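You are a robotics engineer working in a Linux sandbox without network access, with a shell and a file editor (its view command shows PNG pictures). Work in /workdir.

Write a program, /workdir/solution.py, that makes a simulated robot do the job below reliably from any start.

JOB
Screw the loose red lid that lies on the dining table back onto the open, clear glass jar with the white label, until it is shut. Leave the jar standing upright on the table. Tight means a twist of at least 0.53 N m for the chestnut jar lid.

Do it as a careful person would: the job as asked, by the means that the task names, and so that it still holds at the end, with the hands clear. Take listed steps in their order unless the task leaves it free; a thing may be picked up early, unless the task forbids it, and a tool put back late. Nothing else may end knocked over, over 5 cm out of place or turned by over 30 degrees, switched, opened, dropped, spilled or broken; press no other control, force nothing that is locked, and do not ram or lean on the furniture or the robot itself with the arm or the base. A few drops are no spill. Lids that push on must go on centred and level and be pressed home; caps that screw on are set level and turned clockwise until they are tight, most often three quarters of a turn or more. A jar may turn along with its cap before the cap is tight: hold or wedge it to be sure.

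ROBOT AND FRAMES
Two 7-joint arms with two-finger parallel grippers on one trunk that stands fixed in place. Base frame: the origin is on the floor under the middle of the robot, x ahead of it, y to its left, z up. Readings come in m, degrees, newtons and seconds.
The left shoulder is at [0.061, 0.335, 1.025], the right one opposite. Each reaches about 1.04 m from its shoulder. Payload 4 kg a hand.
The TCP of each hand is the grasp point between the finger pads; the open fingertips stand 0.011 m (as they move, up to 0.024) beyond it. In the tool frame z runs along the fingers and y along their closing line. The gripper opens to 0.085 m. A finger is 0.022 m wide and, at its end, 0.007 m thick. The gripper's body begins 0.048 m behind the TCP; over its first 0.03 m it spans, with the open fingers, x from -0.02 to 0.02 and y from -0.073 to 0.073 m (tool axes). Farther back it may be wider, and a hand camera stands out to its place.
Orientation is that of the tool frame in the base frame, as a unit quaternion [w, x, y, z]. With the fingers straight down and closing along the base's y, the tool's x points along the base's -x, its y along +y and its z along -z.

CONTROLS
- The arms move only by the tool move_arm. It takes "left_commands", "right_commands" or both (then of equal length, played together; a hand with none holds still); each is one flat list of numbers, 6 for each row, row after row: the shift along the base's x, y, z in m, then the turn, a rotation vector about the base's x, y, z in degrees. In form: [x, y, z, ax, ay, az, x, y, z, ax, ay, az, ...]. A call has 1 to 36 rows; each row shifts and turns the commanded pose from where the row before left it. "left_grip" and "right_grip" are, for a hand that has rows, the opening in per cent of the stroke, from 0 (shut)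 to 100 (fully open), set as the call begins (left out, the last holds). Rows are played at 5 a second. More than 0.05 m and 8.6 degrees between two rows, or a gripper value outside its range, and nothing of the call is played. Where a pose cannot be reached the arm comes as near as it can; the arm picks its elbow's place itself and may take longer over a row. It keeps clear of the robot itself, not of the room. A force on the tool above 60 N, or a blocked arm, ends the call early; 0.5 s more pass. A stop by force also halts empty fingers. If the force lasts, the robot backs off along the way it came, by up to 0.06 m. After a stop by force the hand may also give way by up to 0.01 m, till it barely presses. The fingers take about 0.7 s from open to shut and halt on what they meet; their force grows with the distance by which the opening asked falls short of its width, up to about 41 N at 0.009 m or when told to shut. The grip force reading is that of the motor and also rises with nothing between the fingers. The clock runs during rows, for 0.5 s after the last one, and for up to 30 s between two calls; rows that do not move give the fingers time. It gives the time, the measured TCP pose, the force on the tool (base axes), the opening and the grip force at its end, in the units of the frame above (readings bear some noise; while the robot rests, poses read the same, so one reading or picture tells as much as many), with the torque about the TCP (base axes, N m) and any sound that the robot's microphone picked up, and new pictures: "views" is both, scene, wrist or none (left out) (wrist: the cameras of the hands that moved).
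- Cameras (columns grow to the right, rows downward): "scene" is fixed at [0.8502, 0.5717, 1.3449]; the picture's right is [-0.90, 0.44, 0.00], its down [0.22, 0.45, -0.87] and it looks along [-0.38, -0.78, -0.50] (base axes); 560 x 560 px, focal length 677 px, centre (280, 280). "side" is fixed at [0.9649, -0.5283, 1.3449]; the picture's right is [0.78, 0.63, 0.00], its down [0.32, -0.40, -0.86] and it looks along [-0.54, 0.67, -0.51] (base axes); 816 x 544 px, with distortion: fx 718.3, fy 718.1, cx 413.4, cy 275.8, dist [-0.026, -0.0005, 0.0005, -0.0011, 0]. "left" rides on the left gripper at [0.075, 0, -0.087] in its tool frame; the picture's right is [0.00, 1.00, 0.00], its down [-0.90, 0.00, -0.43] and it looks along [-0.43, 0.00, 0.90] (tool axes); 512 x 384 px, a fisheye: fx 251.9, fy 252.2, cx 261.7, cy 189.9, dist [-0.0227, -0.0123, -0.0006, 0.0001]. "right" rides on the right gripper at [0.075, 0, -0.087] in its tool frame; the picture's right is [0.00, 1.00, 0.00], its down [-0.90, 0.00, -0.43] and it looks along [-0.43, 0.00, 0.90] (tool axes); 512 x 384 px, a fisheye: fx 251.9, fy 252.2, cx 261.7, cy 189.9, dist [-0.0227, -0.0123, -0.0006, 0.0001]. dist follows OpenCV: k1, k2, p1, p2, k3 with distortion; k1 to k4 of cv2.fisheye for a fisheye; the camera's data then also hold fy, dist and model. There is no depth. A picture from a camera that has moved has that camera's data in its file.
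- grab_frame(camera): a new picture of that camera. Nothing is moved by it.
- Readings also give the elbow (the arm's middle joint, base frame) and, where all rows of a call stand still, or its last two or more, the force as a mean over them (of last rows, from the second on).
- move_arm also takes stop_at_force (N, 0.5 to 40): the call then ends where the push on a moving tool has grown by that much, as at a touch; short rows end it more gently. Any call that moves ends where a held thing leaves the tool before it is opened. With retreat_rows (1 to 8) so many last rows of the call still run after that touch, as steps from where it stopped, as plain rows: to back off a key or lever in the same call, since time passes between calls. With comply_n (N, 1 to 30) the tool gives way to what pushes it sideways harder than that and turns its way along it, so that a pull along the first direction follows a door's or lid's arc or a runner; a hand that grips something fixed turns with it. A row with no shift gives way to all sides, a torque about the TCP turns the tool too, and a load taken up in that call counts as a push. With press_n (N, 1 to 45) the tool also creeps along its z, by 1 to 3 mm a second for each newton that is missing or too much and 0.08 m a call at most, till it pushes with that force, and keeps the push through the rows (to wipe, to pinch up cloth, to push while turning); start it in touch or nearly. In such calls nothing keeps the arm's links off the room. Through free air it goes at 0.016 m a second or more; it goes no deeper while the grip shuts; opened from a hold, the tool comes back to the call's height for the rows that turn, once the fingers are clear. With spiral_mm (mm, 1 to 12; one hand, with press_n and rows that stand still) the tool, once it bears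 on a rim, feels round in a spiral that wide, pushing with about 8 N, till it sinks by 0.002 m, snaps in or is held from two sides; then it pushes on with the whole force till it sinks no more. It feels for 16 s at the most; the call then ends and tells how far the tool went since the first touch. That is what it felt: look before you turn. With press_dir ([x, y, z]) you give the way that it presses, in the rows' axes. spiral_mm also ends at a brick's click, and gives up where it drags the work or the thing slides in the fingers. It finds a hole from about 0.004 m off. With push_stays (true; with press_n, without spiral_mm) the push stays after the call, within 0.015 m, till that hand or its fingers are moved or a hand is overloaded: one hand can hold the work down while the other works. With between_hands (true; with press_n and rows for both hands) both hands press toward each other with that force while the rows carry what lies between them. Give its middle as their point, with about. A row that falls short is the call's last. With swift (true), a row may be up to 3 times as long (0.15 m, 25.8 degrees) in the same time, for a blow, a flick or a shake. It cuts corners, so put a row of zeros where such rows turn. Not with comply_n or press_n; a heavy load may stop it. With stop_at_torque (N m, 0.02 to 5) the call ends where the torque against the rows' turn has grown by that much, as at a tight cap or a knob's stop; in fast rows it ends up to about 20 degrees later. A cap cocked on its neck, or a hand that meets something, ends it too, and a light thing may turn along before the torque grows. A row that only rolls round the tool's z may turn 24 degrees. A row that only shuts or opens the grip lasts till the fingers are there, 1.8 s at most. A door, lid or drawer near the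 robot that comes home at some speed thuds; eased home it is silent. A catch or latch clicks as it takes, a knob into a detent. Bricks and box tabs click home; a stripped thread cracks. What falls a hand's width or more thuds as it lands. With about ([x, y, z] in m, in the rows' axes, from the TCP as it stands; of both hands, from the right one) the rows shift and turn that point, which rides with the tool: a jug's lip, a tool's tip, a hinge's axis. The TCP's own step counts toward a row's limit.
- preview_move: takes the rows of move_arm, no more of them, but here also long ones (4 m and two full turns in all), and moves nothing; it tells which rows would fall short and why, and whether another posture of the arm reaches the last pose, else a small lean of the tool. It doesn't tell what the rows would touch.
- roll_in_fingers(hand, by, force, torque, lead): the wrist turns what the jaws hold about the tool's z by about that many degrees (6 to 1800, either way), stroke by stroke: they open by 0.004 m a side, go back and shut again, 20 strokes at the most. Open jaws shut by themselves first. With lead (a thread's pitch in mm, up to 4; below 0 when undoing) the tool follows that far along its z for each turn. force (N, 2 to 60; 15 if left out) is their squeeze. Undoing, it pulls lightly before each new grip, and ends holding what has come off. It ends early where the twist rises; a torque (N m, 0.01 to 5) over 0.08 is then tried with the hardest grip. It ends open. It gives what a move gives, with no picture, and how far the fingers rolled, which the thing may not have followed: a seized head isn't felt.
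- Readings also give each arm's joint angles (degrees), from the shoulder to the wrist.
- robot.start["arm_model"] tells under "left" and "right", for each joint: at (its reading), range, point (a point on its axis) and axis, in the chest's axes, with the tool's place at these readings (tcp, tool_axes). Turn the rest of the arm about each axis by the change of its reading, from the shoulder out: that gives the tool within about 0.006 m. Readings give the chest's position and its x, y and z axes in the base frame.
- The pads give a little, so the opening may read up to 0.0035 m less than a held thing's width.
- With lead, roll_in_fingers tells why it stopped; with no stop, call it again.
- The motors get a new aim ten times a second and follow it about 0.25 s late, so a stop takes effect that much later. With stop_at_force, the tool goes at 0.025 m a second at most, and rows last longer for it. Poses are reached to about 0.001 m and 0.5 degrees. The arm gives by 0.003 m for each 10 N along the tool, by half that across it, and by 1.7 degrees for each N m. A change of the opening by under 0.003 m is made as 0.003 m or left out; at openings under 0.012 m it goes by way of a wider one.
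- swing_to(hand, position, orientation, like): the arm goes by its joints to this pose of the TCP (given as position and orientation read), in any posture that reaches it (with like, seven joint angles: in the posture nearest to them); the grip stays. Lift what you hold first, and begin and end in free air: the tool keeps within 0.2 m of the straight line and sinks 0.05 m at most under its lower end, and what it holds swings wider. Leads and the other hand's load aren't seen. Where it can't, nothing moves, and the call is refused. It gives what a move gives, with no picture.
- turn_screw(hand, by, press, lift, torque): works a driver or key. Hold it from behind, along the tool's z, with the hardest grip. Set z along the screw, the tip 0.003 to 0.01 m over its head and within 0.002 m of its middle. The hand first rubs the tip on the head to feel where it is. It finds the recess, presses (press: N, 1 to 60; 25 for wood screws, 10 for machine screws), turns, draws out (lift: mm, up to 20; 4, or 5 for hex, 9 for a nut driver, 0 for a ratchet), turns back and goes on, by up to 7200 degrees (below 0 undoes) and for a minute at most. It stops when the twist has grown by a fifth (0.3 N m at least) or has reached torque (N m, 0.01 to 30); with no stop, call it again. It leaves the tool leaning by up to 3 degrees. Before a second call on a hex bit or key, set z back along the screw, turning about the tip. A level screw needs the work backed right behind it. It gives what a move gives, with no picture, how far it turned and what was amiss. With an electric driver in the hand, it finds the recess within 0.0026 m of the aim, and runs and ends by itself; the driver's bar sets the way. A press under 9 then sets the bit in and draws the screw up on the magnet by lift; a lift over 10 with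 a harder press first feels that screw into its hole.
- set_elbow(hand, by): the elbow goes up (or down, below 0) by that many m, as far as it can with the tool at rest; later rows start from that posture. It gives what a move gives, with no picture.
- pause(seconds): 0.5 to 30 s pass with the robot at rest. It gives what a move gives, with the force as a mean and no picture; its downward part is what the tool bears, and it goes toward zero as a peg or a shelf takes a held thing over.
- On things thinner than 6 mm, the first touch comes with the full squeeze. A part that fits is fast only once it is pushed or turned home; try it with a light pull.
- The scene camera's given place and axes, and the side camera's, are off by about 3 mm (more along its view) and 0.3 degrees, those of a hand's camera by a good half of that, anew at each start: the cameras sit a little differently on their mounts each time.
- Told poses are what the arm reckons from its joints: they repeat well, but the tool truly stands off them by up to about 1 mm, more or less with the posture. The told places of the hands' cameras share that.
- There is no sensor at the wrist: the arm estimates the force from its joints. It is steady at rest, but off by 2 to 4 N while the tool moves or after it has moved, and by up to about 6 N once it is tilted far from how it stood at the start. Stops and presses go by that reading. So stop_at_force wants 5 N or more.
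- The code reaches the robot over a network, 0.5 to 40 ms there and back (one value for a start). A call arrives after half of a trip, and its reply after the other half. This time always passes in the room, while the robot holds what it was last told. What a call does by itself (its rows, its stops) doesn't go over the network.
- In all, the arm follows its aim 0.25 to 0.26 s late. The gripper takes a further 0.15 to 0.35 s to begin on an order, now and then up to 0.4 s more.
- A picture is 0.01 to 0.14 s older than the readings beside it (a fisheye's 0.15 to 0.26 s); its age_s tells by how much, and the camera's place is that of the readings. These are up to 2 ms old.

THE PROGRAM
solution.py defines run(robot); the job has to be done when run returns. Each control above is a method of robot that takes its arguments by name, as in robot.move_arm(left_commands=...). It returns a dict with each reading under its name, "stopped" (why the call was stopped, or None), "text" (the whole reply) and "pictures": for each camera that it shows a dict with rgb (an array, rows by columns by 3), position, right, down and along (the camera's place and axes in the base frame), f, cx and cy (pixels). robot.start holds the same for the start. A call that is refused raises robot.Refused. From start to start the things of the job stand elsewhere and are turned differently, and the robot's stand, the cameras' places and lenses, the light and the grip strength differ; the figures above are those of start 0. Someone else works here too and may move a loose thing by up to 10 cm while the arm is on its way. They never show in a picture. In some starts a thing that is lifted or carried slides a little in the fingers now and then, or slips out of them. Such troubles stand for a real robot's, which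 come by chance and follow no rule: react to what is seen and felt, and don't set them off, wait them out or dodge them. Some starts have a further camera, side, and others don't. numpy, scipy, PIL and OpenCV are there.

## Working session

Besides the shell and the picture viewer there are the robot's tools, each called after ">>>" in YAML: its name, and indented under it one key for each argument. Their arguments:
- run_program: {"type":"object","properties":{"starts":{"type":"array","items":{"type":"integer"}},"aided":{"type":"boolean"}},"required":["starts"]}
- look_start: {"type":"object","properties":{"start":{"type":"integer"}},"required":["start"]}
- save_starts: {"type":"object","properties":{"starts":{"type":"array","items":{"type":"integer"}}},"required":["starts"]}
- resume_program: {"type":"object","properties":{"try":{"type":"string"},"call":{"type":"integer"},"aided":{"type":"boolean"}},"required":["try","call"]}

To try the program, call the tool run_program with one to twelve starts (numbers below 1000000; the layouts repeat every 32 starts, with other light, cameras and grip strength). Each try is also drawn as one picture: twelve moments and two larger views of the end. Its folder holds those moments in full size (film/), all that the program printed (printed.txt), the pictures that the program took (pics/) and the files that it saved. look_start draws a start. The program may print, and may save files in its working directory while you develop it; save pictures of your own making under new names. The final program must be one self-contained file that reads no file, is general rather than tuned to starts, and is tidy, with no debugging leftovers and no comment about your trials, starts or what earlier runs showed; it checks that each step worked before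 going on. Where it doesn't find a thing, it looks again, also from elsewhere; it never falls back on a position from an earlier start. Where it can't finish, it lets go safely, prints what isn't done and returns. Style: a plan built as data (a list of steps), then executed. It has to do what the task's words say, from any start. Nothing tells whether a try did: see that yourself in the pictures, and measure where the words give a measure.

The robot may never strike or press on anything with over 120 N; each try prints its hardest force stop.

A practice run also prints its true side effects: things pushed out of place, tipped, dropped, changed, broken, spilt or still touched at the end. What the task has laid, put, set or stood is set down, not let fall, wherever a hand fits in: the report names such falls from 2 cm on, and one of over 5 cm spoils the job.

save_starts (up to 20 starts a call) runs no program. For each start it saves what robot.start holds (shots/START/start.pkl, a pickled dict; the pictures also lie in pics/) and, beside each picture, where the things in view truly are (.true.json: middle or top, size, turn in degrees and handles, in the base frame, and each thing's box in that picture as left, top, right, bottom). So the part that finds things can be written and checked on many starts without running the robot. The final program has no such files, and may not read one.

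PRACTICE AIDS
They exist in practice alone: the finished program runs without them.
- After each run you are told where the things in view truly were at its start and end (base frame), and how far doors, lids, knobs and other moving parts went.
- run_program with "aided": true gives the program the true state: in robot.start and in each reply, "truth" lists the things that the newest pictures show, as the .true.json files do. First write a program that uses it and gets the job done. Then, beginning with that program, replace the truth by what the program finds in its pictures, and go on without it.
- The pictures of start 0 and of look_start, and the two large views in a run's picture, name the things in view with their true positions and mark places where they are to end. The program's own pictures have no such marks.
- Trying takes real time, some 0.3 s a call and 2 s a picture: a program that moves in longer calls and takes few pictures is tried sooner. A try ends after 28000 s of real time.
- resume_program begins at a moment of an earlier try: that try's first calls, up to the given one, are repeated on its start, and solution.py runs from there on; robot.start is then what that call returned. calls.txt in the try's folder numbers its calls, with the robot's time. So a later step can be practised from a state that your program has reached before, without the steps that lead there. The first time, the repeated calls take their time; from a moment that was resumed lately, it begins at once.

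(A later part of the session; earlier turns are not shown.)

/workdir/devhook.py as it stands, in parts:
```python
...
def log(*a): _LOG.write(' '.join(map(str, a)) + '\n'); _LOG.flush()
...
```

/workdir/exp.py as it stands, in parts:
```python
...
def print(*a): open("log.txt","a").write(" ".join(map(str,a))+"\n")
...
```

>>> run_program:
  starts: [3222,3223,3224,3225,3226,3227,3228,3229,3230,3231]
  aided: true

```text
start 3222: the program ran to its end; ended at 210 s after 137 calls; force stops 0; side effects: none; picture: runs/037_start3222/film.png
truly, at the start (base frame, m): chestnut jar middle [0.828, 0.037, 0.8], turned -1.0 degrees; chestnut jar lid middle [0.742, 0.106, 0.757], turned -45.0 degrees
truly, at the end (base frame, m): chestnut jar middle [0.829, 0.035, 0.8], turned -1.0 degrees; chestnut jar lid middle [0.829, 0.035, 0.846], turned 115.0 degrees
truly, parts that move: cartridge lock lever slides from 0 (shut) to 24 (open) mm: 0 at the start, 0 to 0 on the way, 0 at the end; table stove knob turns from 0 (shut) to 140 (open) degrees: 0 at the start, 0 to 0 on the way, 0 at the end; cartridge cover turns from 0 (shut) to 110 (open) degrees: -0 at the start, -0 to -0 on the way, -0 at the end
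Done: the lid is tight and the jar stands in its place.

start 3223: the program ran to its end; ended at 244 s after 168 calls; force stops 0; side effects: none; picture: runs/037_start3223/film.png
truly, at the start (base frame, m): chestnut jar middle [0.885, -0.174, 0.8], turned 26.0 degrees
truly, at the end (base frame, m): chestnut jar middle [0.975, -0.163, 0.8], turned 28.0 degrees
truly, parts that move: cartridge lock lever slides from 0 (shut) to 24 (open) mm: 0 at the start, 0 to 0 on the way, 0 at the end; table stove knob turns from 0 (shut) to 140 (open) degrees: 0 at the start, 0 to 0 on the way, 0 at the end; cartridge cover turns from 0 (shut) to 110 (open) degrees: -0 at the start, -0 to -0 on the way, -0 at the end
Setback - take the jar: the jar is no longer where it stood
Done: the lid is tight and the jar stands in its place.

start 3224: the program ran to its end; ended at 243 s after 171 calls; force stops 0; side effects: none; picture: runs/037_start3224/film.png
truly, at the start (base frame, m): chestnut jar middle [0.856, -0.294, 0.8], turned -120.0 degrees; chestnut jar lid middle [0.672, 0.036, 0.757], turned -45.0 degrees
truly, at the end (base frame, m): chestnut jar middle [0.906, -0.255, 0.8], turned -111.0 degrees; chestnut jar lid middle [0.906, -0.255, 0.846], turned 30.0 degrees; cartridge lock lever middle [0.816, 0.218, 0.808], slid to 0.0 (shut 0.0, open 0.024)
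truly, parts that move: cartridge lock lever slides from 0 (shut) to 24 (open) mm: 0 at the start, 0 to 0 on the way, 0 at the end; table stove knob turns from 0 (shut) to 140 (open) degrees: 0 at the start, 0 to 0 on the way, 0 at the end; cartridge cover turns from 0 (shut) to 110 (open) degrees: -0 at the start, -0 to -0 on the way, -0 at the end
Setback - take the jar: the jar is no longer where it stood
Done: the lid is tight and the jar stands in its place.

start 3225: the program ran to its end; ended at 219 s after 141 calls; force stops 0; side effects: none; picture: runs/037_start3225/film.png
truly, at the start (base frame, m): chestnut jar middle [0.883, -0.254, 0.8], turned -45.0 degrees; chestnut jar lid middle [0.742, 0.036, 0.757], turned -45.0 degrees
truly, at the end (base frame, m): chestnut jar middle [0.88, -0.255, 0.8], turned -48.0 degrees; chestnut jar lid middle [0.88, -0.255, 0.846], turned 76.0 degrees
truly, parts that move: cartridge lock lever slides from 0 (shut) to 24 (open) mm: 0 at the start, 0 to 0 on the way, 0 at the end; table stove knob turns from 0 (shut) to 140 (open) degrees: 0 at the start, 0 to 0 on the way, 0 at the end; cartridge cover turns from 0 (shut) to 110 (open) degrees: -0 at the start, -0 to -0 on the way, -0 at the end
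Done: the lid is tight and the jar stands in its place.

start 3226: the program ran to its end; ended at 300 s after 200 calls; force stops 0; side effects: none; picture: runs/037_start3226/film.png
truly, at the start (base frame, m): chestnut jar middle [0.854, -0.193, 0.8], turned 48.0 degrees; chestnut jar lid middle [0.672, 0.036, 0.757], turned -45.0 degrees
truly, at the end (base frame, m): chestnut jar middle [0.925, -0.139, 0.8], turned 51.0 degrees; cartridge lock lever middle [0.816, 0.218, 0.808], slid to 0.0 (shut 0.0, open 0.024); chestnut jar lid middle [0.925, -0.139, 0.846], turned 31.0 degrees
truly, parts that move: cartridge lock lever slides from 0 (shut) to 24 (open) mm: 0 at the start, 0 to 0 on the way, 0 at the end; table stove knob turns from 0 (shut) to 140 (open) degrees: 0 at the start, 0 to 0 on the way, 0 at the end; cartridge cover turns from 0 (shut) to 110 (open) degrees: -0 at the start, -0 to -0 on the way, -0 at the end
Setback - take the jar: the jar is no longer where it stood
Done: the lid is tight and the jar stands in its place.

start 3227: the program ran to its end; ended at 246 s after 162 calls; force stops 0; side effects: none; picture: runs/037_start3227/film.png
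truly, at the start (base frame, m): chestnut jar middle [0.924, -0.088, 0.8], turned 40.0 degrees; chestnut jar lid middle [0.672, 0.106, 0.757], turned -45.0 degrees
truly, at the end (base frame, m): chestnut jar middle [0.931, -0.16, 0.8], turned 38.0 degrees; chestnut jar lid middle [0.931, -0.16, 0.846], turned 89.0 degrees; cartridge lock lever middle [0.816, 0.289, 0.808], slid to 0.0 (shut 0.0, open 0.024)
truly, parts that move: cartridge lock lever slides from 0 (shut) to 24 (open) mm: 0 at the start, 0 to 0 on the way, 0 at the end; table stove knob turns from 0 (shut) to 140 (open) degrees: 0 at the start, 0 to 0 on the way, 0 at the end; cartridge cover turns from 0 (shut) to 110 (open) degrees: -0 at the start, -0 to -0 on the way, -0 at the end
Setback - take the jar: the jar is no longer where it stood
Done: the lid is tight and the jar stands in its place.

start 3228: the program ran to its end; ended at 254 s after 179 calls; force stops 0; side effects: none; picture: runs/037_start3228/film.png
truly, at the start (base frame, m): chestnut jar middle [0.889, -0.112, 0.8], turned -83.0 degrees
truly, at the end (base frame, m): chestnut jar middle [0.888, -0.111, 0.8], turned -81.0 degrees; chestnut jar lid middle [0.888, -0.111, 0.846], turned 31.0 degrees
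truly, parts that move: cartridge lock lever slides from 0 (shut) to 24 (open) mm: 0 at the start, 0 to 0 on the way, 0 at the end; table stove knob turns from 0 (shut) to 140 (open) degrees: 0 at the start, 0 to 0 on the way, 0 at the end; cartridge cover turns from 0 (shut) to 110 (open) degrees: -0 at the start, -0 to -0 on the way, -0 at the end
Done: the lid is tight and the jar stands in its place.

start 3229: the program ran to its end; ended at 217 s after 144 calls; force stops 0; side effects: none; picture: runs/037_start3229/film.png
truly, at the start (base frame, m): chestnut jar middle [0.824, 0.044, 0.8], turned -93.0 degrees
truly, at the end (base frame, m): chestnut jar middle [0.827, 0.048, 0.8], turned -88.0 degrees; chestnut jar lid middle [0.827, 0.048, 0.846], turned 39.0 degrees
truly, parts that move: cartridge lock lever slides from 0 (shut) to 24 (open) mm: 0 at the start, 0 to 0 on the way, 0 at the end; table stove knob turns from 0 (shut) to 140 (open) degrees: 0 at the start, 0 to 0 on the way, 0 at the end; cartridge cover turns from 0 (shut) to 110 (open) degrees: -0 at the start, -0 to -0 on the way, -0 at the end
Done: the lid is tight and the jar stands in its place.

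start 3230: the program ran to its end; ended at 245 s after 164 calls; force stops 0; side effects: nut jar was pushed out of place; picture: runs/037_start3230/film.png
truly, at the start (base frame, m): chestnut jar middle [0.616, -0.35, 0.8], turned -64.0 degrees; chestnut jar lid middle [0.55, 0.05, 0.757], turned -90.0 degrees; table stove knob middle [0.786, 0.01, 0.798], turned to 0.0 degrees (shut 0.0, open 140.0); cartridge lock lever middle [0.781, 0.077, 0.808], slid to 0.0 (shut 0.0, open 0.024); soup bowl middle [0.76, -0.44, 0.781], turned -90.0 degrees; side dish middle [0.74, -0.13, 0.762], turned -90.0 degrees; brass bowl middle [0.77, -0.28, 0.778], turned -90.0 degrees
truly, at the end (base frame, m): chestnut jar middle [0.535, -0.369, 0.8], turned -80.0 degrees; chestnut jar lid middle [0.535, -0.369, 0.846], turned -146.0 degrees; soup bowl middle [0.76, -0.44, 0.781], turned -90.0 degrees; brass bowl middle [0.77, -0.28, 0.778], turned -90.0 degrees; side dish middle [0.74, -0.13, 0.762], turned -90.0 degrees; lid middle [0.89, -0.27, 0.893], turned -90.0 degrees
truly, parts that move: table stove knob turns from 0 (shut) to 140 (open) degrees: 0 at the start, 0 to 0 on the way, 0 at the end; cartridge lock lever slides from 0 (shut) to 24 (open) mm: 0 at the start, 0 to 0 on the way, 0 at the end; cartridge cover turns from 0 (shut) to 110 (open) degrees: -0 at the start, -0 to -0 on the way, -0 at the end
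Setback - hold the jar: the jar is no longer where it stood
Setback - hold the jar: the left hand fell short of its aim
Done: the lid is tight and the jar stands in its place.

start 3231: the program ran to its end; ended at 221 s after 140 calls; force stops 0; side effects: none; picture: runs/037_start3231/film.png
truly, at the start (base frame, m): chestnut jar middle [0.943, -0.087, 0.8], turned 64.0 degrees; chestnut jar lid middle [0.707, 0.071, 0.757], turned -45.0 degrees
truly, at the end (base frame, m): chestnut jar middle [0.942, -0.09, 0.8], turned 60.0 degrees
truly, parts that move: cartridge lock lever slides from 0 (shut) to 24 (open) mm: 0 at the start, 0 to 0 on the way, 0 at the end; table stove knob turns from 0 (shut) to 140 (open) degrees: 0 at the start, 0 to 0 on the way, 0 at the end; cartridge cover turns from 0 (shut) to 110 (open) degrees: -0 at the start, -0 to -0 on the way, -0 at the end
Done: the lid is tight and the jar stands in its place.
```

```bash
cd /workdir && python3 sm.py 037; sed -n 1,125p runs/037_start3230/log.txt | cut -c1-300
```

```text
3222 tab0.7501 mv sits T 0.0993 off[ 0.0001 -0.0009  c0.0996 0.17 0.13 0.13 1.01 h0.0966 t267.7 mv home d1mm 0°
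3223 tab0.7497 !!check_jar mv sits T 0.0995 off[-0.0001 -0.0008  c0.0996 0.02 0.02 0.04 1.35 h0.0968 t274.1 mv home d7mm 2°
3224 tab0.7497 !!check_jar mv sits T 0.0996 off[-0.0004 -0.0003  c0.1000 -0.11 0.11 0.10 1.43 h0.0970 t274.1 mv home d4mm 7°
3225 tab0.7493 mv sits T 0.0998 off[ 0.0003 -0.0006  c0.0996 0.03 0.02 0.04 1.01 h0.0969 t264.6 mv home d4mm -3°
3226 tab0.7496 !!check_jar mv sits T 0.1001 off[0.0002 0.0002 0. c0.1004 -0.05 0.18 0.21 1.23 h0.0975 t288.4 mv home d3mm 1°
3227 tab0.7495 !!check_jar mv sits T 0.0987 off[-0.0001 -0.0005  c0.0990 -0.08 0.11 -0.06 1.38 h0.0963 t274.6 mv home d4mm 0°
3228 tab0.7492 mv sits T 0.0993 off[ 0.0005 -0.0006  c0.0996 0.05 0.12 0.17 1.23 h0.0965 t287.1 mv mv home d1mm 1°
3229 tab0.7489 mv sits T 0.0991 off[ 0.0004 -0.0001  c0.0992 0.11 0.17 0.03 1.34 h0.0962 t272.4 mv home d3mm 3°
3230 tab0.7498 !!check_jar sits T 0.0993 off[0.0001 0.0003 0. c0.0996 0.12 0.06 0.10 1.44 h0.0964 t273.8 home d0mm 0°
3231 tab0.7505 mv sits T 0.1000 off[-0.0005 -0.0006  c0.0997 0.02 0.01 0.12 1.12 h0.0967 t273.8 mv home d3mm -3°
> survey
= recognise True jar [ 0.6156 -0.3533  0.7487] 114 lid [0.5497 0.0476 0.7558] axis 
  #1 t10.0 swing   r p[ 0.4593 -0.1958  1.0085] hd19.4 pt50.2 rl0.1 F[-1.2 -0.7 -2.2] T[ 0.21 -0.41  0.1 ] w0.0853 q[ 18.  -3.   0. 132.  -6.  11.   8.]   jar [0.616, -0.35, 0.8] y-64 t0 | jar lid [0.55, 0.05, 0.757] y-90 t0
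  #2 t11.1 move_   d[ 0.2 -0.1  0.2  0.1 -0.1 -0.2] n3 r p[ 0.4593 -0.1959  1.0085] hd19.3 pt50.2 rl0.0 F[-1.  -0.7 -2. ] T[ 0.19 -0.31  0.16] w0.0853   jar [0.616, -0.35, 0.8] y-64 t0 | jar lid [0.55, 0.05, 0.757] y-90 t0
  #3 t18.5 swing   l p[0.3781 0.0389 1.0091] hd-43.1 pt47.2 rl0.0 F[0.  2.  0.9] T[-0.14 -0.22 -0.21] w0.0853 q[ 44.  -2.   3. 134. -12.   6.  13.]   jar [0.616, -0.35, 0.8] y-64 t0 | jar lid [0.55, 0.05, 0.757] y-90 t0
  #4 t19.6 move_   d[ 0.3 -0.2 -0.4 -0.1 -0.1 -0.1] n3 l p[0.379  0.0386 1.0078] hd-43.1 pt47.2 rl0.0 F[0.2 2.  1.2] T[-0.15 -0.19 -0.19] w0.0853   jar [0.616, -0.35, 0.8] y-64 t0 | jar lid [0.55, 0.05, 0.757] y-90 t0
  #5 t19.6 grab_ {'camera': 'scene'}    jar [0.616, -0.35, 0.8] y-64 t0 | jar lid [0.55, 0.05, 0.757] y-90 t0
  #6 t19.6 grab_ {'camera': 'right'}    jar [0.616, -0.35, 0.8] y-64 t0 | jar lid [0.55, 0.05, 0.757] y-90 t0
  #7 t19.6 grab_ {'camera': 'left'}    jar [0.616, -0.35, 0.8] y-64 t0 | jar lid [0.55, 0.05, 0.757] y-90 t0
  #8 t19.6 grab_ {'camera': 'side'}    jar [0.616, -0.35, 0.8] y-64 t0 | jar lid [0.55, 0.05, 0.757] y-90 t0
= recognise True jar [ 0.6155 -0.3524  0.7488] 114 lid [0.5496 0.048  0.7559] axis 
> feel_table right
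> approach_lid right (0.0, 10.0, 20.0, 30.0, 40.0)
  #9 t25.1 move_   d[ 90.3 243.9 -69.7 -19.2  35.1  18.1] n9 r p[0.5499 0.0478 0.9385] hd37.8 pt89.7 rl-0.0 F[-0.8  0.6 -1.3] T[ 0.01 -0.04  0.06] w0.0853   jar [0.616, -0.35, 0.8] y-64 t0 | jar lid [0.55, 0.05, 0.757] y-90 t0
  #10 t26.4 move_   d[ -0.3   0.2 -50.5  -0.2   0.2   0.4] n4 r p[0.5498 0.0479 0.8881] hd38.3 pt90.1 rl-0.0 F[ 0.  -0.9 -1. ] T[ 0.13  0.13 -0.08] w0.0853   jar [0.616, -0.35, 0.8] y-64 t0 | jar lid [0.55, 0.05, 0.757] y-90 t0
  #11 t26.4 grab_ {'camera': 'right'}    jar [0.616, -0.35, 0.8] y-64 t0 | jar lid [0.55, 0.05, 0.757] y-90 t0
= check_lid 0.0041371339580460525 jar [ 0.6155 -0.3524  0.7488] 114 lid [0.5477 0.0517 0.7556] axis 
  #12 t28.2 move_   d[ -2.1   3.8 -90.4   0.   -0.1  -0.1] n6 r p[0.5477 0.0511 0.7974] hd38.3 pt90.1 rl-0.0 F[-0.5  0.4 -0.4] T[-0.14 -0.04  0.01] w0.0853   jar [0.616, -0.35, 0.8] y-64 t0 | jar lid [0.55, 0.05, 0.757] y-90 t0
  #13 t28.2 grab_ {'camera': 'right'}    jar [0.616, -0.35, 0.8] y-64 t0 | jar lid [0.55, 0.05, 0.757] y-90 t0
= check_lid 0.0008058891960805934 jar [ 0.6155 -0.3524  0.7488] 114 lid [0.5485 0.0515 0.7563] axis 
  #14 t28.2 grab_ {'camera': 'right'}    jar [0.616, -0.35, 0.8] y-64 t0 | jar lid [0.55, 0.05, 0.757] y-90 t0
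  #15 t29.6 move_   d[  0.8   0.4 -25.1   0.   -0.1  -0.1] n4 r p[0.5484 0.0521 0.7729] hd38.3 pt90.1 rl-0.0 F[ 0.7 -1.2 -1.7] T[ 0.32  0.16 -0.06] w0.0853   jar [0.616, -0.35, 0.8] y-64 t0 | jar lid [0.55, 0.05, 0.757] y-90 t0
  #16 t31.5 move_ {'stop_at_force': 10}  d[  0.    0.  -28.6   0.    0.    0. ] n10 r p[0.5482 0.0517 0.7608] hd38.3 pt90.1 rl-0.0 F[ 0.6 -0.3 -0.6] T[0.06 0.12 0.  ] w0.0853 STOP stopped in row 7 (right hand): the force on the tool changed by as much as was asked; the commanded pose now lies on the
  #17 t32.7 move_ {'stop_at_force': 10}  d[  0.    0.  -16.5   0.    0.    0. ] n7 r p[0.5482 0.0519 0.7608] hd38.3 pt90.1 rl-0.0 F[ 0.6  0.5 -0.5] T[-0.02  0.14 -0.02] w0.0853 STOP stopped in row 3 (right hand): the force on the tool changed by as much as was asked; the commanded pose now lies on t
  #18 t34.0 move_   d[ 0.  0. 30.  0.  0.  0.] n4 r p[0.5486 0.0519 0.7907] hd38.3 pt90.0 rl0.0 F[-0.6 -1.1 -1.2] T[ 0.23 -0.19  0.03] w0.0853   jar [0.616, -0.35, 0.8] y-64 t0 | jar lid [0.55, 0.05, 0.757] y-90 t0
== table 0.749779244660757
> put_lid_aside right [ 0.655  -0.2     0.7559]
> take_lid right (0.0, 10.0, 20.0, 30.0, 40.0)
> approach_lid right (0.0, 10.0, 20.0, 30.0, 40.0)
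  #19 t35.2 move_   d[-0.1 -0.4  7.6  0.  -0.   0.2] n3 r p[0.5483 0.051  0.7978] hd38.3 pt90.1 rl-0.0 F[ 1.1 -0.3 -0.1] T[ 0.05  0.12 -0.11] w0.0853   jar [0.616, -0.35, 0.8] y-64 t0 | jar lid [0.55, 0.05, 0.757] y-90 t0
  #20 t35.2 grab_ {'camera': 'right'}    jar [0.616, -0.35, 0.8] y-64 t0 | jar lid [0.55, 0.05, 0.757] y-90 t0
= check_lid 0.00036908638361603534 jar [ 0.6155 -0.3524  0.7498] 114 lid [0.5482 0.0518 0.7567] axis 
  #21 t35.2 grab_ {'camera': 'right'}    jar [0.616, -0.35, 0.8] y-64 t0 | jar lid [0.55, 0.05, 0.757] y-90 t0
  #22 t36.8 move_   d[ -0.1   0.8 -28.8   0.   -0.1   0.2] n5 r p[0.5481 0.0522 0.7693] hd38.3 pt90.1 rl-0.0 F[-0.1 -1.1 -1.8] T[0.11 0.01 0.11] w0.0853   jar [0.616, -0.35, 0.8] y-64 t0 | jar lid [0.55, 0.05, 0.757] y-90 t0
  #23 t39.0 move_ {'right_grip': 0}  d[0. 0. 0. 0. 0. 0.] n1 r p[0.5486 0.0522 0.7698] hd38.7 pt89.9 rl0.3 F[-1.7  0.4  1.1] T[-0.01 -0.13 -0.09] w0.0689   jar [0.616, -0.35, 0.8] y-64 t0 | jar lid [0.549, 0.052, 0.757] y-90 t0
> carry right lid [ 0.1068 -0.2518 -0.0008]
  #24 t40.1 move_   d[ 0.  0. 12.  0.  0.  0.] n3 r p[0.5488 0.0522 0.7809] hd38.7 pt89.9 rl0.3 F[-1.4  0.4 -1.1] T[ 0.02 -0.19 -0.1 ] w0.0689   jar [0.616, -0.35, 0.8] y-64 t0 | jar lid [0.549, 0.052, 0.768] y-90 t0
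  #25 t44.6 move_   d[ 106.6 -251.8    0.9    0.     0.     0. ] n20 r p[ 0.6547 -0.1996  0.7828] hd38.7 pt89.9 rl0.3 F[ 0.4 -0.2 -1.9] T[ 0.03  0.11 -0.01] w0.0689   jar [0.616, -0.35, 0.8] y-64 t0 | jar lid [0.655, -0.2, 0.77] y-90 t0
  #26 t46.4 move_ {'stop_at_force': 10}  d[  0.   0. -13.   0.   0.   0.] n6 r p[ 0.655  -0.1998  0.7698] hd38.7 pt89.9 rl0.3 F[-0.5  0.3  0.1] T[-0.05 -0.11 -0.04] w0.0689   jar [0.616, -0.35, 0.8] y-64 t0 | jar lid [0.655, -0.2, 0.757] y-90 t0
  #27 t47.5 move_ {'right_grip': 100}  d[0. 0. 0. 0. 0. 0.] n1 r p[ 0.655  -0.1998  0.7698] hd38.7 pt89.9 rl0.3 F[-0.6  0.4 -0.4] T[-0.05 -0.1  -0.05] w0.0853   jar [0.616, -0.35, 0.8] y-64 t0 | jar lid [0.655, -0.2, 0.757] y-90 t0
  #28 t49.0 move_   d[ 0.  0. 60.  0.  0.  0.] n5 r p[ 0.6545 -0.1996  0.8301] hd38.7 pt89.9 rl0.3 F[ 0.1 -0.3 -2.6] T[ 0.11 -0.04 -0.14] w0.0853   jar [0.616, -0.35, 0.8] y-64 t0 | jar lid [0.655, -0.2, 0.757] y-90 t0
  #29 t49.0 grab_ {'camera': 'right'}    jar [0.616, -0.35, 0.8] y-64 t0 | jar lid [0.655, -0.2, 0.757] y-90 t0
= check_lid 0.0023545947762511413 jar [ 0.6155 -0.3524  0.7498] 114 lid [ 0.6532 -0.1984  0.756 ] axis 
> stand_by right
  #30 t50.8 move_   d[ 0.   0.  89.7  0.   0.   0. ] n6 r p[ 0.6544 -0.1998  0.9196] hd38.7 pt89.9 rl0.3 F[ 0.9 -0.3 -1.7] T[ 0.03 -0.02 -0.08] w0.0853   jar [0.616, -0.35, 0.8] y-64 t0 | jar lid [0.655, -0.2, 0.757] y-90 t0
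  #31 t54.8 swing   r p[ 0.4823 -0.3482  1.01  ] hd-1.8 pt49.8 rl-0.1 F[ 0.7 -0.1 -1.3] T[ 0.19 -0.07  0.12] w0.0853 q[ -8.  -3.  -4. 132.  -8.  11.   9.]   jar [0.616, -0.35, 0.8] y-64 t0 | jar lid [0.655, -0.2, 0.757] y-90 t0
  #32 t55.9 move_   d[ 0.5  0.1 -0.2 -0.1 -0.  -0. ] n3 r p[ 0.4834 -0.3485  1.0097] hd-1.7 pt49.9 rl-0.1 F[ 0.7  0.3 -1.3] T[ 0.05 -0.08 -0.02] w0.0853   jar [0.616, -0.35, 0.8] y-64 t0 | jar lid [0.655, -0.2, 0.757] y-90 t0
> take_jar left -51.19059781708754
> approach_jar left -51.19059781708754
  #33 t59.0 move_   d[ 150.3 -283.6  -68.2   -8.9   -8.4   -8. ] n13 l p[ 0.5299 -0.2453  0.9401] hd-51.2 pt35.1 rl0.1 F[-0.8  2.7  0.8] T[-0.2  -0.11 -0.27] w0.0853   jar [0.616, -0.35, 0.8] y-64 t0 | jar lid [0.655, -0.2, 0.757] y-90 t0
  #34 t61.0 move_   d[  -0.8    0.3 -119.   -19.5  -15.8    0.1] n7 l p[ 0.5284 -0.2447  0.8213] hd-51.4 pt9.9 rl-0.0 F[-1.4  4.4  1.2] T[-0.03 -0.06 -0.16] w0.0853   jar [0.616, -0.35, 0.8] y-64 t0 | jar lid [0.655, -0.2, 0.757] y-90 t0
  #35 t61.0 grab_ {'camera': 'left'}    jar [0.616, -0.35, 0.8] y-64 t0 | jar lid [0.655, -0.2, 0.757] y-90 t0
= check_jar 0.0029945047685270435 jar [ 0.6156 -0.3494  0.7498] 116 lid [ 0.6532 -0.1984  0.756 ] axis 
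  #36 t62.9 move_   d[ 41.  -47.2 -11.5   0.1   0.1   0.2] n6 l p[ 0.5692 -0.2921  0.8097] hd-50.9 pt9.9 rl0.0 F[-1.5  4.4  0.8] T[-0.09 -0.09 -0.19] w0.0853   jar [0.534, -0.369, 0.8] y-80 t0 | jar lid [0.655, -0.2, 0.757] y-90 t0
  #37 t62.9 grab_ {'camera': 'left'}    jar [0.534, -0.369, 0.8] y-80 t0 | jar lid [0.655, -0.2, 0.757] y-90 t0
  #38 t62.9 grab_ {'camera': 'scene'}    jar [0.534, -0.369, 0.8] y-80 t0 | jar lid [0.655, -0.2, 0.757] y-90 t0
  #39 t62.9 grab_ {'camera': 'right'}    jar [0.534, -0.369, 0.8] y-80 t0 | jar lid [0.655, -0.2, 0.757] y-90 t0
  #40 t62.9 grab_ {'camera': 'side'}    jar [0.534, -0.369, 0.8] y-80 t0 | jar lid [0.655, -0.2, 0.757] y-90 t0
!! check_jar the jar is no longer where it stood
!! approach_jar the jar is no longer where it stood
!! take_jar the jar is no longer where it stood
> let_go
> set_down right
  #41 t64.0 move_ {'right_grip': 100}  d[0. 0. 0. 0. 0. 0.] n1 r p[ 0.4834 -0.3485  1.0098] hd-1.7 pt49.9 rl-0.1 F[-0.5  0.  -1.2] T[ 0.08 -0.2   0.  ] w0.0853   jar [0.534, -0.369, 0.8] y-80 t0 | jar lid [0.655, -0.2, 0.757] y-90 t0
> stand_by right
  #42 t64.8 swing   r p[ 0.4826 -0.3456  1.0097] hd-1.7 pt49.8 rl-0.1 F[-0.2 -0.2 -0.4] T[ 0.01 -0.21  0.05] w0.0853 q[ -8.  -3.  -5. 132.  -7.  11.   8.]   jar [0.534, -0.369, 0.8] y-80 t0 | jar lid [0.655, -0.2, 0.757] y-90 t0
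  #43 t65.9 move_   d[ 0.3 -0.3  0.1 -0.1 -0.   0.1] n3 r p[ 0.4827 -0.3457  1.0097] hd-1.7 pt49.9 rl-0.1 F[-0.1 -0.2 -0.4] T[ 0.02 -0.21  0.05] w0.0853   jar [0.534, -0.369, 0.8] y-80 t0 | jar lid [0.655, -0.2, 0.757] y-90 t0
> set_down left
  #44 t66.7 move_ {'left_grip': 100}  d[0. 0. 0. 0. 0. 0.] n1 l p[ 0.5691 -0.2921  0.8097] hd-50.9 pt9.8 rl-0.0 F[-1.4  4.5  1. ] T[-0.07 -0.07 -0.21] w0.0853   jar [0.534, -0.369, 0.8] y-80 t0 | jar lid [0.655, -0.2, 0.757] y-90 t0
> stand_by left
  #45 t68.6 move_   d[  0.    0.  110.1   0.    0.    0. ] n7 l p[ 0.5693 -0.2916  0.9197] hd-50.9 pt9.8 rl-0.0 F[-1.   3.9  1.2] T[-0.14 -0.01 -0.27] w0.0853   jar [0.534, -0.369, 0.8] y-80 t0 | jar lid [0.655, -0.2, 0.757] y-90 t0
  #46 t71.7 swing   l p[ 0.3647 -0.0393  1.01  ] hd-51.1 pt39.8 rl-0.1 F[-0.4  3.3  0.9] T[-0.26 -0.09 -0.24] w0.0853 q[ 46.   5.  -4. 134.   4.  -9.  -3.]   jar [0.534, -0.369, 0.8] y-80 t0 | jar lid [0.655, -0.2, 0.757] y-90 t0
  #47 t72.9 move_   d[ 0.2  0.1 -0.2  0.1  0.2  0. ] n3 l p[ 0.3646 -0.039   1.01  ] hd-51.1 pt40.3 rl0.1 F[-0.4  3.3  1. ] T[-0.34 -0.03 -0.24] w0.0853   jar [0.534, -0.369, 0.8] y-80 t0 | jar lid [0.655, -0.2, 0.757] y-90 t0
> survey
  #48 t74.1 swing   r p[ 0.4809 -0.2899  1.0099] hd6.1 pt46.7 rl-0.1 F[-0.1 -0.5 -1.2] T[ 0.08 -0.17  0.19] w0.0853 q[  1.  -3.  -4. 135. -17.   5.  18.]   jar [0.534, -0.369, 0.8] y-80 t0 | jar lid [0.655, -0.2, 0.757] y-90 t0
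  #49 t75.3 move_   d[-0.2 -0.3 -0.1 -0.1  0.  -0. ] n3 r p[ 0.4804 -0.2907  1.01  ] hd6.1 pt46.7 rl-0.1 F[-0.3 -0.5 -1.9] T[ 0.1  -0.22  0.11] w0.0853   jar [0.534, -0.369, 0.8] y-80 t0 | jar lid [0.655, -0.2, 0.757] y-90 t0
  #50 t76.7 swing   l p[ 0.4424 -0.0697  1.0094] hd-46.6 pt32.1 rl0.1 F[-2.   3.7  0.9] T[-0.31 -0.22 -0.18] w0.0853 q[ 45.  15.  -1. 130.   2. -23.  -1.]   jar [0.534, -0.369, 0.8] y-80 t0 | jar lid [0.655, -0.2, 0.757] y-90 t0
  #51 t77.9 move_   d[ 0.3 -0.1  0.4  0.  -0.1 -0.2] n3 l p[ 0.4429 -0.0696  1.01  ] hd-46.6 pt32.1 rl0.1 F[-2.3  3.7  0.8] T[-0.31 -0.3  -0.17] w0.0853   jar [0.534, -0.369, 0.8] y-80 t0 | jar lid [0.655, -0.2, 0.757] y-90 t0
  #52 t77.9 grab_ {'camera': 'scene'}    jar [0.534, -0.369, 0.8] y-80 t0 | jar lid [0.655, -0.2, 0.757] y-90 t0
  #53 t77.9 grab_ {'camera': 'right'}    jar [0.534, -0.369, 0.8] y-80 t0 | jar lid [0.655, -0.2, 0.757] y-90 t0
  #54 t77.9 grab_ {'camera': 'left'}    jar [0.534, -0.369, 0.8] y-80 t0 | jar lid [0.655, -0.2, 0.757] y-90 t0
  #55 t77.9 grab_ {'camera': 'side'}    jar [0.534, -0.369, 0.8] y-80 t0 | jar lid [0.655, -0.2, 0.757] y-90 t0
= recognise True jar [ 0.5342 -0.3715  0.7498] 100 lid [ 0.6555 -0.201   0.7571] axis 
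> take_jar left -56.28361251996195
> approach_jar left -56.28361251996195
  #56 t82.3 move_   d[  14.7 -187.2  -70.2    2.3    1.7   -9.7] n9 l p[ 0.4622 -0.2498  0.9492] hd-56.8 pt31.8 rl2.2 F[ 0.  24.3  9.3] T[-2.33  0.11 -0.76] w0.0853   jar [0.534, -0.369, 0.8] y-80 t0 | jar lid [0.655, -0.2, 0.757] y-90 t0
  #57 t83.4 move_   d[-4.6 -7.  -9.4  3.9 -0.1  0.4] n3 l p[ 0.4656 -0.2488  0.9488] hd-55.8 pt32.8 rl0.6 F[-0.9 34.7 13.8] T[-3.61  0.21 -1.03] w0.0853   jar [0.534, -0.369, 0.8] y-80 t0 | jar lid [0.655, -0.2, 0.757] y-90 t0
  #58 t84.5 move_   d[-8.  -8.  -9.   2.1  0.8 -0.5] n3 l p[ 0.4667 -0.2484  0.9442] hd-56.4 pt34.6 rl-1.3 F[ 2.8 42.8 20.9] T[-4.19  1.03 -1.36] w0.0853   jar [0.534, -0.369, 0.8] y-80 t0 | jar lid [0.655, -0.2, 0.757] y-90 t0
!! approach_jar the left hand fell short of its aim
!! take_jar the left hand fell short of its aim
> let_go
> set_down right
  #59 t85.3 move_ {'right_grip': 100}  d[0. 0. 0. 0. 0. 0.] n1 r p[ 0.4753 -0.2886  1.0073] hd6.5 pt46.4 rl-0.6 F[ -5.9 -37.7 -20.4] T[ 0.63 -1.29  1.82] w0.0817   jar [0.534, -0.369, 0.8] y-80 t0 | jar lid [0.655, -0.2, 0.757] y-90 t0
> stand_by right
  #60 t87.3 swing   r p[ 0.482  -0.3674  1.0103] hd-4.3 pt61.5 rl-0.0 F[ 0.   1.  -2.3] T[-0.17 -0.03  0.08] w0.0853 q[ -6.   1.  -0. 120.  -1.  30.   2.]   jar [0.534, -0.369, 0.8] y-80 t0 | jar lid [0.655, -0.2, 0.757] y-90 t0
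  #61 t88.4 move_   d[-0.3  0.  -0.5 -0.   0.2 -0.2] n3 r p[ 0.4818 -0.3674  1.0093] hd-4.7 pt61.8 rl-0.1 F[ 1.3 -0.7 -1.9] T[0.1  0.18 0.14] w0.0853   jar [0.534, -0.369, 0.8] y-80 t0 | jar lid [0.655, -0.2, 0.757] y-90 t0
> set_down left
  #62 t89.2 move_ {'left_grip': 100}  d[0. 0. 0. 0. 0. 0.] n1 l p[ 0.4449 -0.2714  0.9218] hd-56.8 pt40.4 rl-2.9 F[-0.3  2.7  2. ] T[-0.22  0.    0.  ] w0.0853   jar [0.534, -0.369, 0.8] y-80 t0 | jar lid [0.655, -0.2, 0.757] y-90 t0
> stand_by left
  #63 t91.5 swing   l p[ 0.3296 -0.0652  1.0097] hd-56.0 pt39.9 rl0.0 F[-1.3  1.9  1.2] T[-0.21 -0.34  0.07] w0.0853 q[ 53.   5.  -2. 134.   3.  -9.  -3.]   jar [0.534, -0.369, 0.8] y-80 t0 | jar lid [0.655, -0.2, 0.757] y-90 t0
  #64 t92.6 move_   d[ 0.1  0.1  0.1  0.1  0.  -0.3] n3 l p[ 0.3295 -0.0649  1.0095] hd-56.5 pt39.9 rl-0.0 F[-1.1  1.9  1.3] T[-0.28 -0.21  0.12] w0.0853   jar [0.534, -0.369, 0.8] y-80 t0 | jar lid [0.655, -0.2, 0.757] y-90 t0
> survey
  #65 t94.1 swing   r p[ 0.4811 -0.2967  1.0098] hd5.1 pt52.3 rl-0.1 F[ 1.6 -1.  -1.5] T[0.2  0.   0.12] w0.0853 q[ -1.  -2.  -5. 130.  -5.  15.   6.]   jar [0.534, -0.369, 0.8] y-80 t0 | jar lid [0.655, -0.2, 0.757] y-90 t0
  #66 t95.3 move_   d[ 0.2  0.2 -0.  -0.1  0.2  0.1] n3 r p[ 0.4811 -0.2965  1.0095] hd5.2 pt52.5 rl-0.0 F[ 1.1 -2.  -2.4] T[ 0.3  -0.19  0.17] w0.0853   jar [0.534, -0.369, 0.8] y-80 t0 | jar lid [0.655, -0.2, 0.757] y-90 t0
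  #67 t96.8 swing   l p[ 0.4129 -0.0737  1.0099] hd-49.5 pt32.3 rl0.3 F[-1.4  2.7  0.3] T[-0.28 -0.18 -0.01] w0.0853 q[ 48.  13.   0. 132.   4. -23.  -3.]   jar [0.534, -0.369, 0.8] y-80 t0 | jar lid [0.655, -0.2, 0.757] y-90 t0
  #68 t97.9 move_   d[-0.3  0.1 -0.1  0.  -0.4  0.1] n3 l p[ 0.4125 -0.0737  1.0098] hd-49.5 pt31.9 rl-0.5 F[-1.2  2.6  0.3] T[-0.21 -0.08 -0.04] w0.0853   jar [0.534, -0.369, 0.8] y-80 t0 | jar lid [0.655, -0.2, 0.757] y-90 t0
  #69 t97.9 grab_ {'camera': 'scene'}    jar [0.534, -0.369, 0.8] y-80 t0 | jar lid [0.655, -0.2, 0.757] y-90 t0
  #70 t97.9 grab_ {'camera': 'right'}    jar [0.534, -0.369, 0.8] y-80 t0 | jar lid [0.655, -0.2, 0.757] y-90 t0
  #71 t97.9 grab_ {'camera': 'left'}    jar [0.534, -0.369, 0.8] y-80 t0 | jar lid [0.655, -0.2, 0.757] y-90 t0
  #72 t97.9 grab_ {'camera': 'side'}    jar [0.534, -0.369, 0.8] y-80 t0 | jar lid [0.655, -0.2, 0.757] y-90 t0
= recognise True jar [ 0.5342 -0.3714  0.7498] 100 lid [ 0.6553 -0.2009  0.7568] axis 
> take_jar left -56.27925527790923
> approach_jar left -56.27925527790923
  #73 t102.3 move_   d[  45.2 -183.1  -70.     2.2    2.2   -6.7] n9 l p[ 0.4579 -0.2519  0.9449] hd-56.2 pt32.1 rl1.2 F[-4.5 18.8  6.1] T[-2.06 -0.37 -0.4 ] w0.0853   jar [0.534, -0.369, 0.8] y-80 t0 | jar lid [0.655, -0.2, 0.757] y-90 t0
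  #74 t103.4 move_   d[-0.2 -4.9 -5.1  3.1  0.7 -0.1] n3 l p[ 0.4587 -0.2531  0.9438] hd-56.3 pt33.4 rl1.0 F[-5.9 27.3  8.7] T[-3.03 -0.57 -0.57] w0.0853   jar [0.534, -0.369, 0.8] y-80 t0 | jar lid [0.655, -0.2, 0.757] y-90 t0
  #75 t104.6 move_   d[-1.  -3.7 -4.   1.8  0.1  0. ] n3 l p[ 0.4575 -0.2532  0.9402] hd-56.0 pt35.1 rl0.7 F[-5.  31.5 13.4] T[-3.48 -0.41 -0.64] w0.0853   jar [0.534, -0.369, 0.8] y-80 t0 | jar lid [0.655, -0.2, 0.757] y-90 t0
  #76 t106.6 move_   d[   0.2   -3.6 -119.1  -20.4  -14.5   -0.2] n7 l p[ 0.4569 -0.2691  0.8114] hd-55.3 pt14.5 rl-2.5 F[-0.5  3.6  0.9] T[-0.01 -0.03 -0.22] w0.0853   jar [0.534, -0.369, 0.8] y-80 t0 | jar lid [0.655, -0.2, 0.757] y-90 t0
  #77 t107.8 move_   d[ 0.8 12.3  9.7 -5.1 -0.5 -1. ] n3 l p[ 0.4577 -0.2568  0.8212] hd-56.2 pt9.7 rl-0.1 F[-0.1  3.2  1.6] T[-0.07 -0.01 -0.22] w0.0853   jar [0.534, -0.369, 0.8] y-80 t0 | jar lid [0.655, -0.2, 0.757] y-90 t0
  #78 t107.8 grab_ {'camera': 'left'}    jar [0.534, -0.369, 0.8] y-80 t0 | jar lid [0.655, -0.2, 0.757] y-90 t0
= check_jar 0.0026539085740148217 jar [ 0.5337 -0.3688  0.7498] 100 lid [ 0.6553 -0.2009  0.7568] axis 
  #79 t109.6 move_   d[ 35.  -50.6 -11.4   0.2   0.2  -0.1] n6 l p[ 0.4922 -0.307   0.8102] hd-56.3 pt10.1 rl0.1 F[-0.4  4.2  1.6] T[ 0.    0.02 -0.32] w0.0853   jar [0.534, -0.369, 0.8] y-80 t0 | jar lid [0.655, -0.2, 0.757] y-90 t0
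  #80 t109.6 grab_ {'camera': 'left'}    jar [0.534, -0.369, 0.8] y-80 t0 | jar lid [0.655, -0.2, 0.757] y-90 t0
= check_jar 0.0005512234634704705 jar [ 0.5343 -0.369   0.7498] 100 lid [ 0.6553 -0.2009  0.7568] axis 
  #81 t112.0 move_   d[ 42.1 -62.  -13.4   0.   -0.1   0. ] n9 l p[ 0.5346 -0.369   0.7965] hd-56.3 pt10.1 rl0.1 F[-0.6  4.1  2.3] T[ 0.12 -0.06 -0.24] w0.0853   jar [0.534, -0.369, 0.8] y-80 t0 | jar lid [0.655, -0.2, 0.757] y-90 t0
  #82 t113.8 move_ {'left_grip': 0}  d[0. 0. 0. 0. 0. 0.] n1 l p[ 0.5345 -0.369   0.7967] hd-56.3 pt10.1 rl0.1 F[-0.6  4.1  2.3] T[ 0.13 -0.08 -0.22] w0.0664   jar [0.535, -0.369, 0.8] y-80 t0 | jar lid [0.655, -0.2, 0.757] y-90 t0
```

View /workdir/runs/037_start3230/film.png

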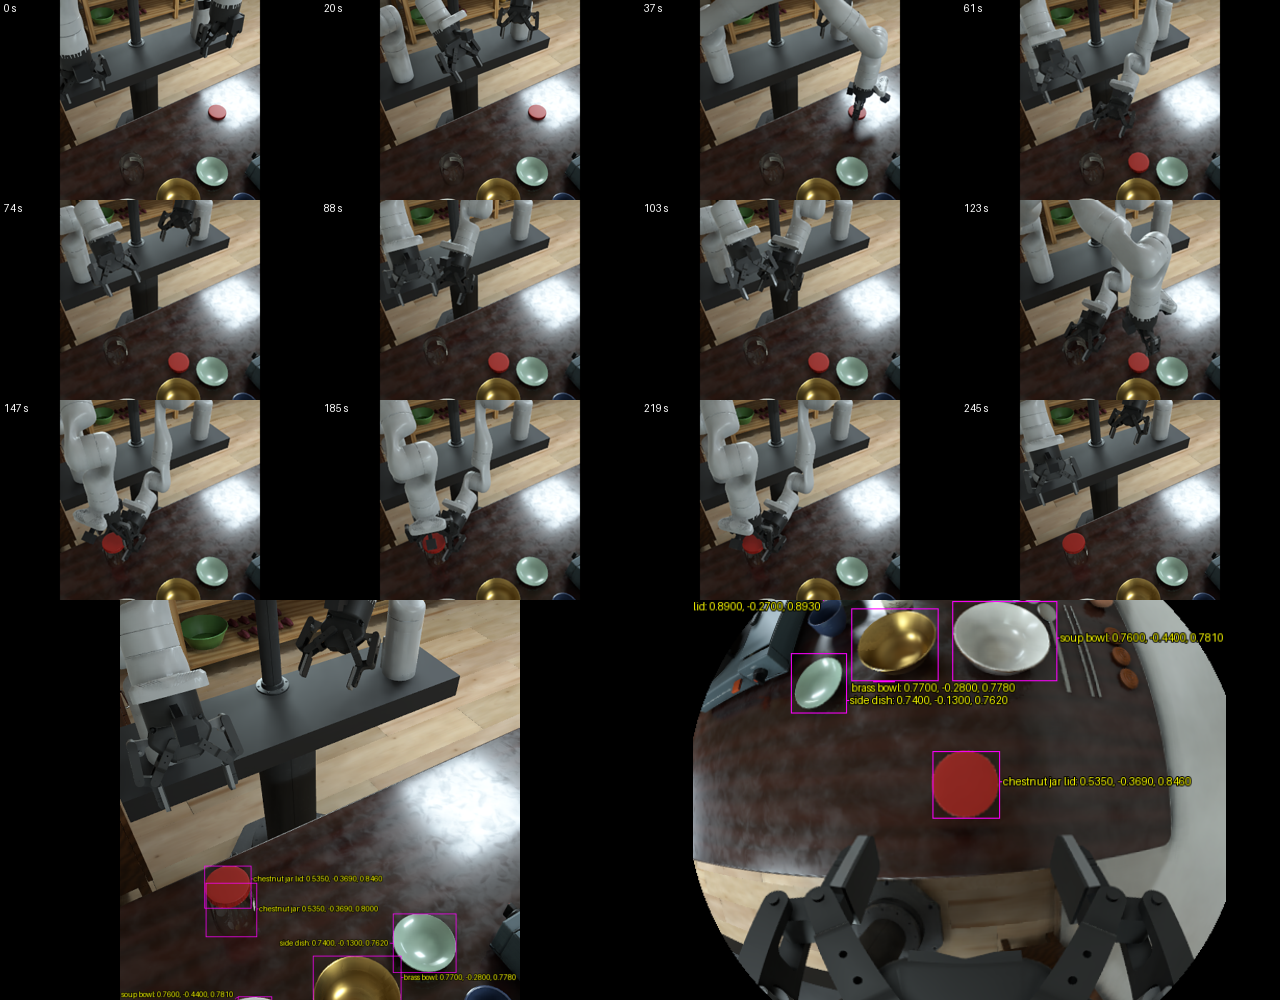

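```bash
cd /workdir && grep -rl "out of place" runs/*/*.txt 2>/dev/null | head; ls runs/037_start3230; cat > t27.py <<'E'
import glob,re,numpy as np
rows=[]
for r in sorted(glob.glob('/workdir/runs/0[1-9]*_start*')):
    try: L=open(r+'/log.txt').read().split('\n')
    except: continue
    prev=None; hand=None; ev=None
    for l in L:
        if l.startswith('> move_jar') or l.startswith('> measure_jar'): break
        m=re.search(r' ([lr]) p\[(.*?)\] hd(-?[\d.]+) pt(-?[\d.]+)',l)
        t=re.search(r'jar \[(.*?)\] y(-?\d+)',l)
        if m: hand=(np.array(m.group(2).split(),float),float(m.group(3)),float(m.group(4)))
        if t:
            p=np.array(eval(t.group(1))); y=int(t.group(2))
            if prev is not None and ev is None and np.linalg.norm(p-prev[0])>0.008: ev=[prev,hand,l.split()[0],p.copy()]; n=0
            if ev is not None:
                n+=1; last=(p,y)
                if n>5: break
            prev=(p,y)
    if ev:
        d=last[0]-ev[0][0]; h=ev[1]
        a=np.degrees(np.arctan2(d[1],d[0])); to=ev[0][0]-h[0]
        rel=(a-np.degrees(np.arctan2(to[1],to[0]))+180)%360-180
        print(r.split('/')[-1],ev[2],'d%.0f'%(1e3*np.linalg.norm(d)),'dir%.0f'%a,'rel%.0f'%rel,'dyaw',(last[1]-ev[0][1]+180)%360-180,'tcp dist %.3f pt%.0f'%(np.linalg.norm(to),h[2]))
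E
python3 t27.py; echo; grep -l "fell short" runs/0[2-9]*/log.txt runs/*/printed.txt | sort | uniq
```

```text
calls.txt
data.pkl
film
film.png
log.txt
pics
printed.txt
solution.py
014_start1 #28 d86 dir99 rel70 dyaw -2 tcp dist 0.078 pt10
016_start0 #28 d96 dir-54 rel-78 dyaw 0 tcp dist 0.066 pt10
016_start41 #28 d90 dir115 rel111 dyaw 4 tcp dist 0.075 pt10
018_start12 #28 d58 dir-14 rel-30 dyaw -5 tcp dist 0.071 pt10
018_start5 #34 d58 dir-18 rel-28 dyaw -4 tcp dist 0.139 pt10
018_start8 #28 d78 dir-40 rel-54 dyaw 3 tcp dist 0.086 pt10
018_start9 #28 d69 dir-44 rel-49 dyaw 0 tcp dist 0.076 pt10
019_start18 #32 d65 dir-41 rel-56 dyaw -7 tcp dist 0.138 pt10
019_start2 #34 d91 dir-37 rel-56 dyaw 4 tcp dist 0.070 pt10
019_start20 #24 d53 dir110 rel92 dyaw -2 tcp dist 0.068 pt10
019_start23 #34 d93 dir-25 rel-34 dyaw -4 tcp dist 0.071 pt10
022_start30 #34 d93 dir-153 rel-100 dyaw 5 tcp dist 0.075 pt10
027_start3 #34 d52 dir90 rel73 dyaw 1 tcp dist 0.141 pt10
028_start3 #36 d50 dir-152 rel-167 dyaw 4 tcp dist 0.074 pt10
029_start1003 #36 d43 dir89 rel153 dyaw -6 tcp dist 0.073 pt10
029_start13 #36 d75 dir-29 rel-34 dyaw -5 tcp dist 0.074 pt10
029_start30 #34 d62 dir-47 rel4 dyaw 4 tcp dist 0.141 pt10
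030_start14 #36 d66 dir-31 rel-52 dyaw 4 tcp dist 0.076 pt10
033_start16 #37 d99 dir-66 rel-92 dyaw 1 tcp dist 0.075 pt10
033_start19 #36 d84 dir118 rel102 dyaw 1 tcp dist 0.070 pt10
035_start3201 #36 d100 dir135 rel106 dyaw -1 tcp dist 0.076 pt10
035_start3203 #36 d52 dir90 rel74 dyaw 3 tcp dist 0.079 pt10
035_start3204 #36 d62 dir96 rel79 dyaw 0 tcp dist 0.078 pt10
035_start3206 #34 d78 dir166 rel149 dyaw 2 tcp dist 0.138 pt10
035_start3208 #34 d56 dir-149 rel-162 dyaw 0 tcp dist 0.138 pt10
036_start3209 #36 d74 dir-50 rel-54 dyaw -5 tcp dist 0.075 pt10
036_start3212 #36 d81 dir-40 rel-55 dyaw -2 tcp dist 0.070 pt10
036_start3213 #36 d80 dir-9 rel-14 dyaw 0 tcp dist 0.069 pt10
036_start3214 #36 d52 dir64 rel43 dyaw 2 tcp dist 0.070 pt10
036_start3216 #36 d83 dir-60 rel-85 dyaw 2 tcp dist 0.071 pt10
036_start3217 #36 d77 dir-39 rel-55 dyaw 5 tcp dist 0.073 pt10
036_start3219 #36 d100 dir74 rel61 dyaw 0 tcp dist 0.070 pt10
036_start3221 #36 d85 dir120 rel110 dyaw -2 tcp dist 0.075 pt10
037_start3223 #36 d83 dir7 rel-3 dyaw 0 tcp dist 0.072 pt10
037_start3224 #36 d60 dir40 rel38 dyaw 0 tcp dist 0.068 pt10
037_start3226 #36 d92 dir37 rel27 dyaw 3 tcp dist 0.072 pt10
037_start3227 #36 d69 dir-82 rel-98 dyaw -1 tcp dist 0.074 pt10
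037_start3230 #36 d84 dir-167 rel-116 dyaw -16 tcp dist 0.075 pt10

runs/016_start7/printed.txt
runs/021_start1003/printed.txt
runs/022_start30/log.txt
runs/022_start30/printed.txt
runs/023_start7/log.txt
runs/023_start7/printed.txt
runs/035_start3209/log.txt
runs/035_start3209/printed.txt
runs/037_start3230/log.txt
runs/037_start3230/printed.txt
```

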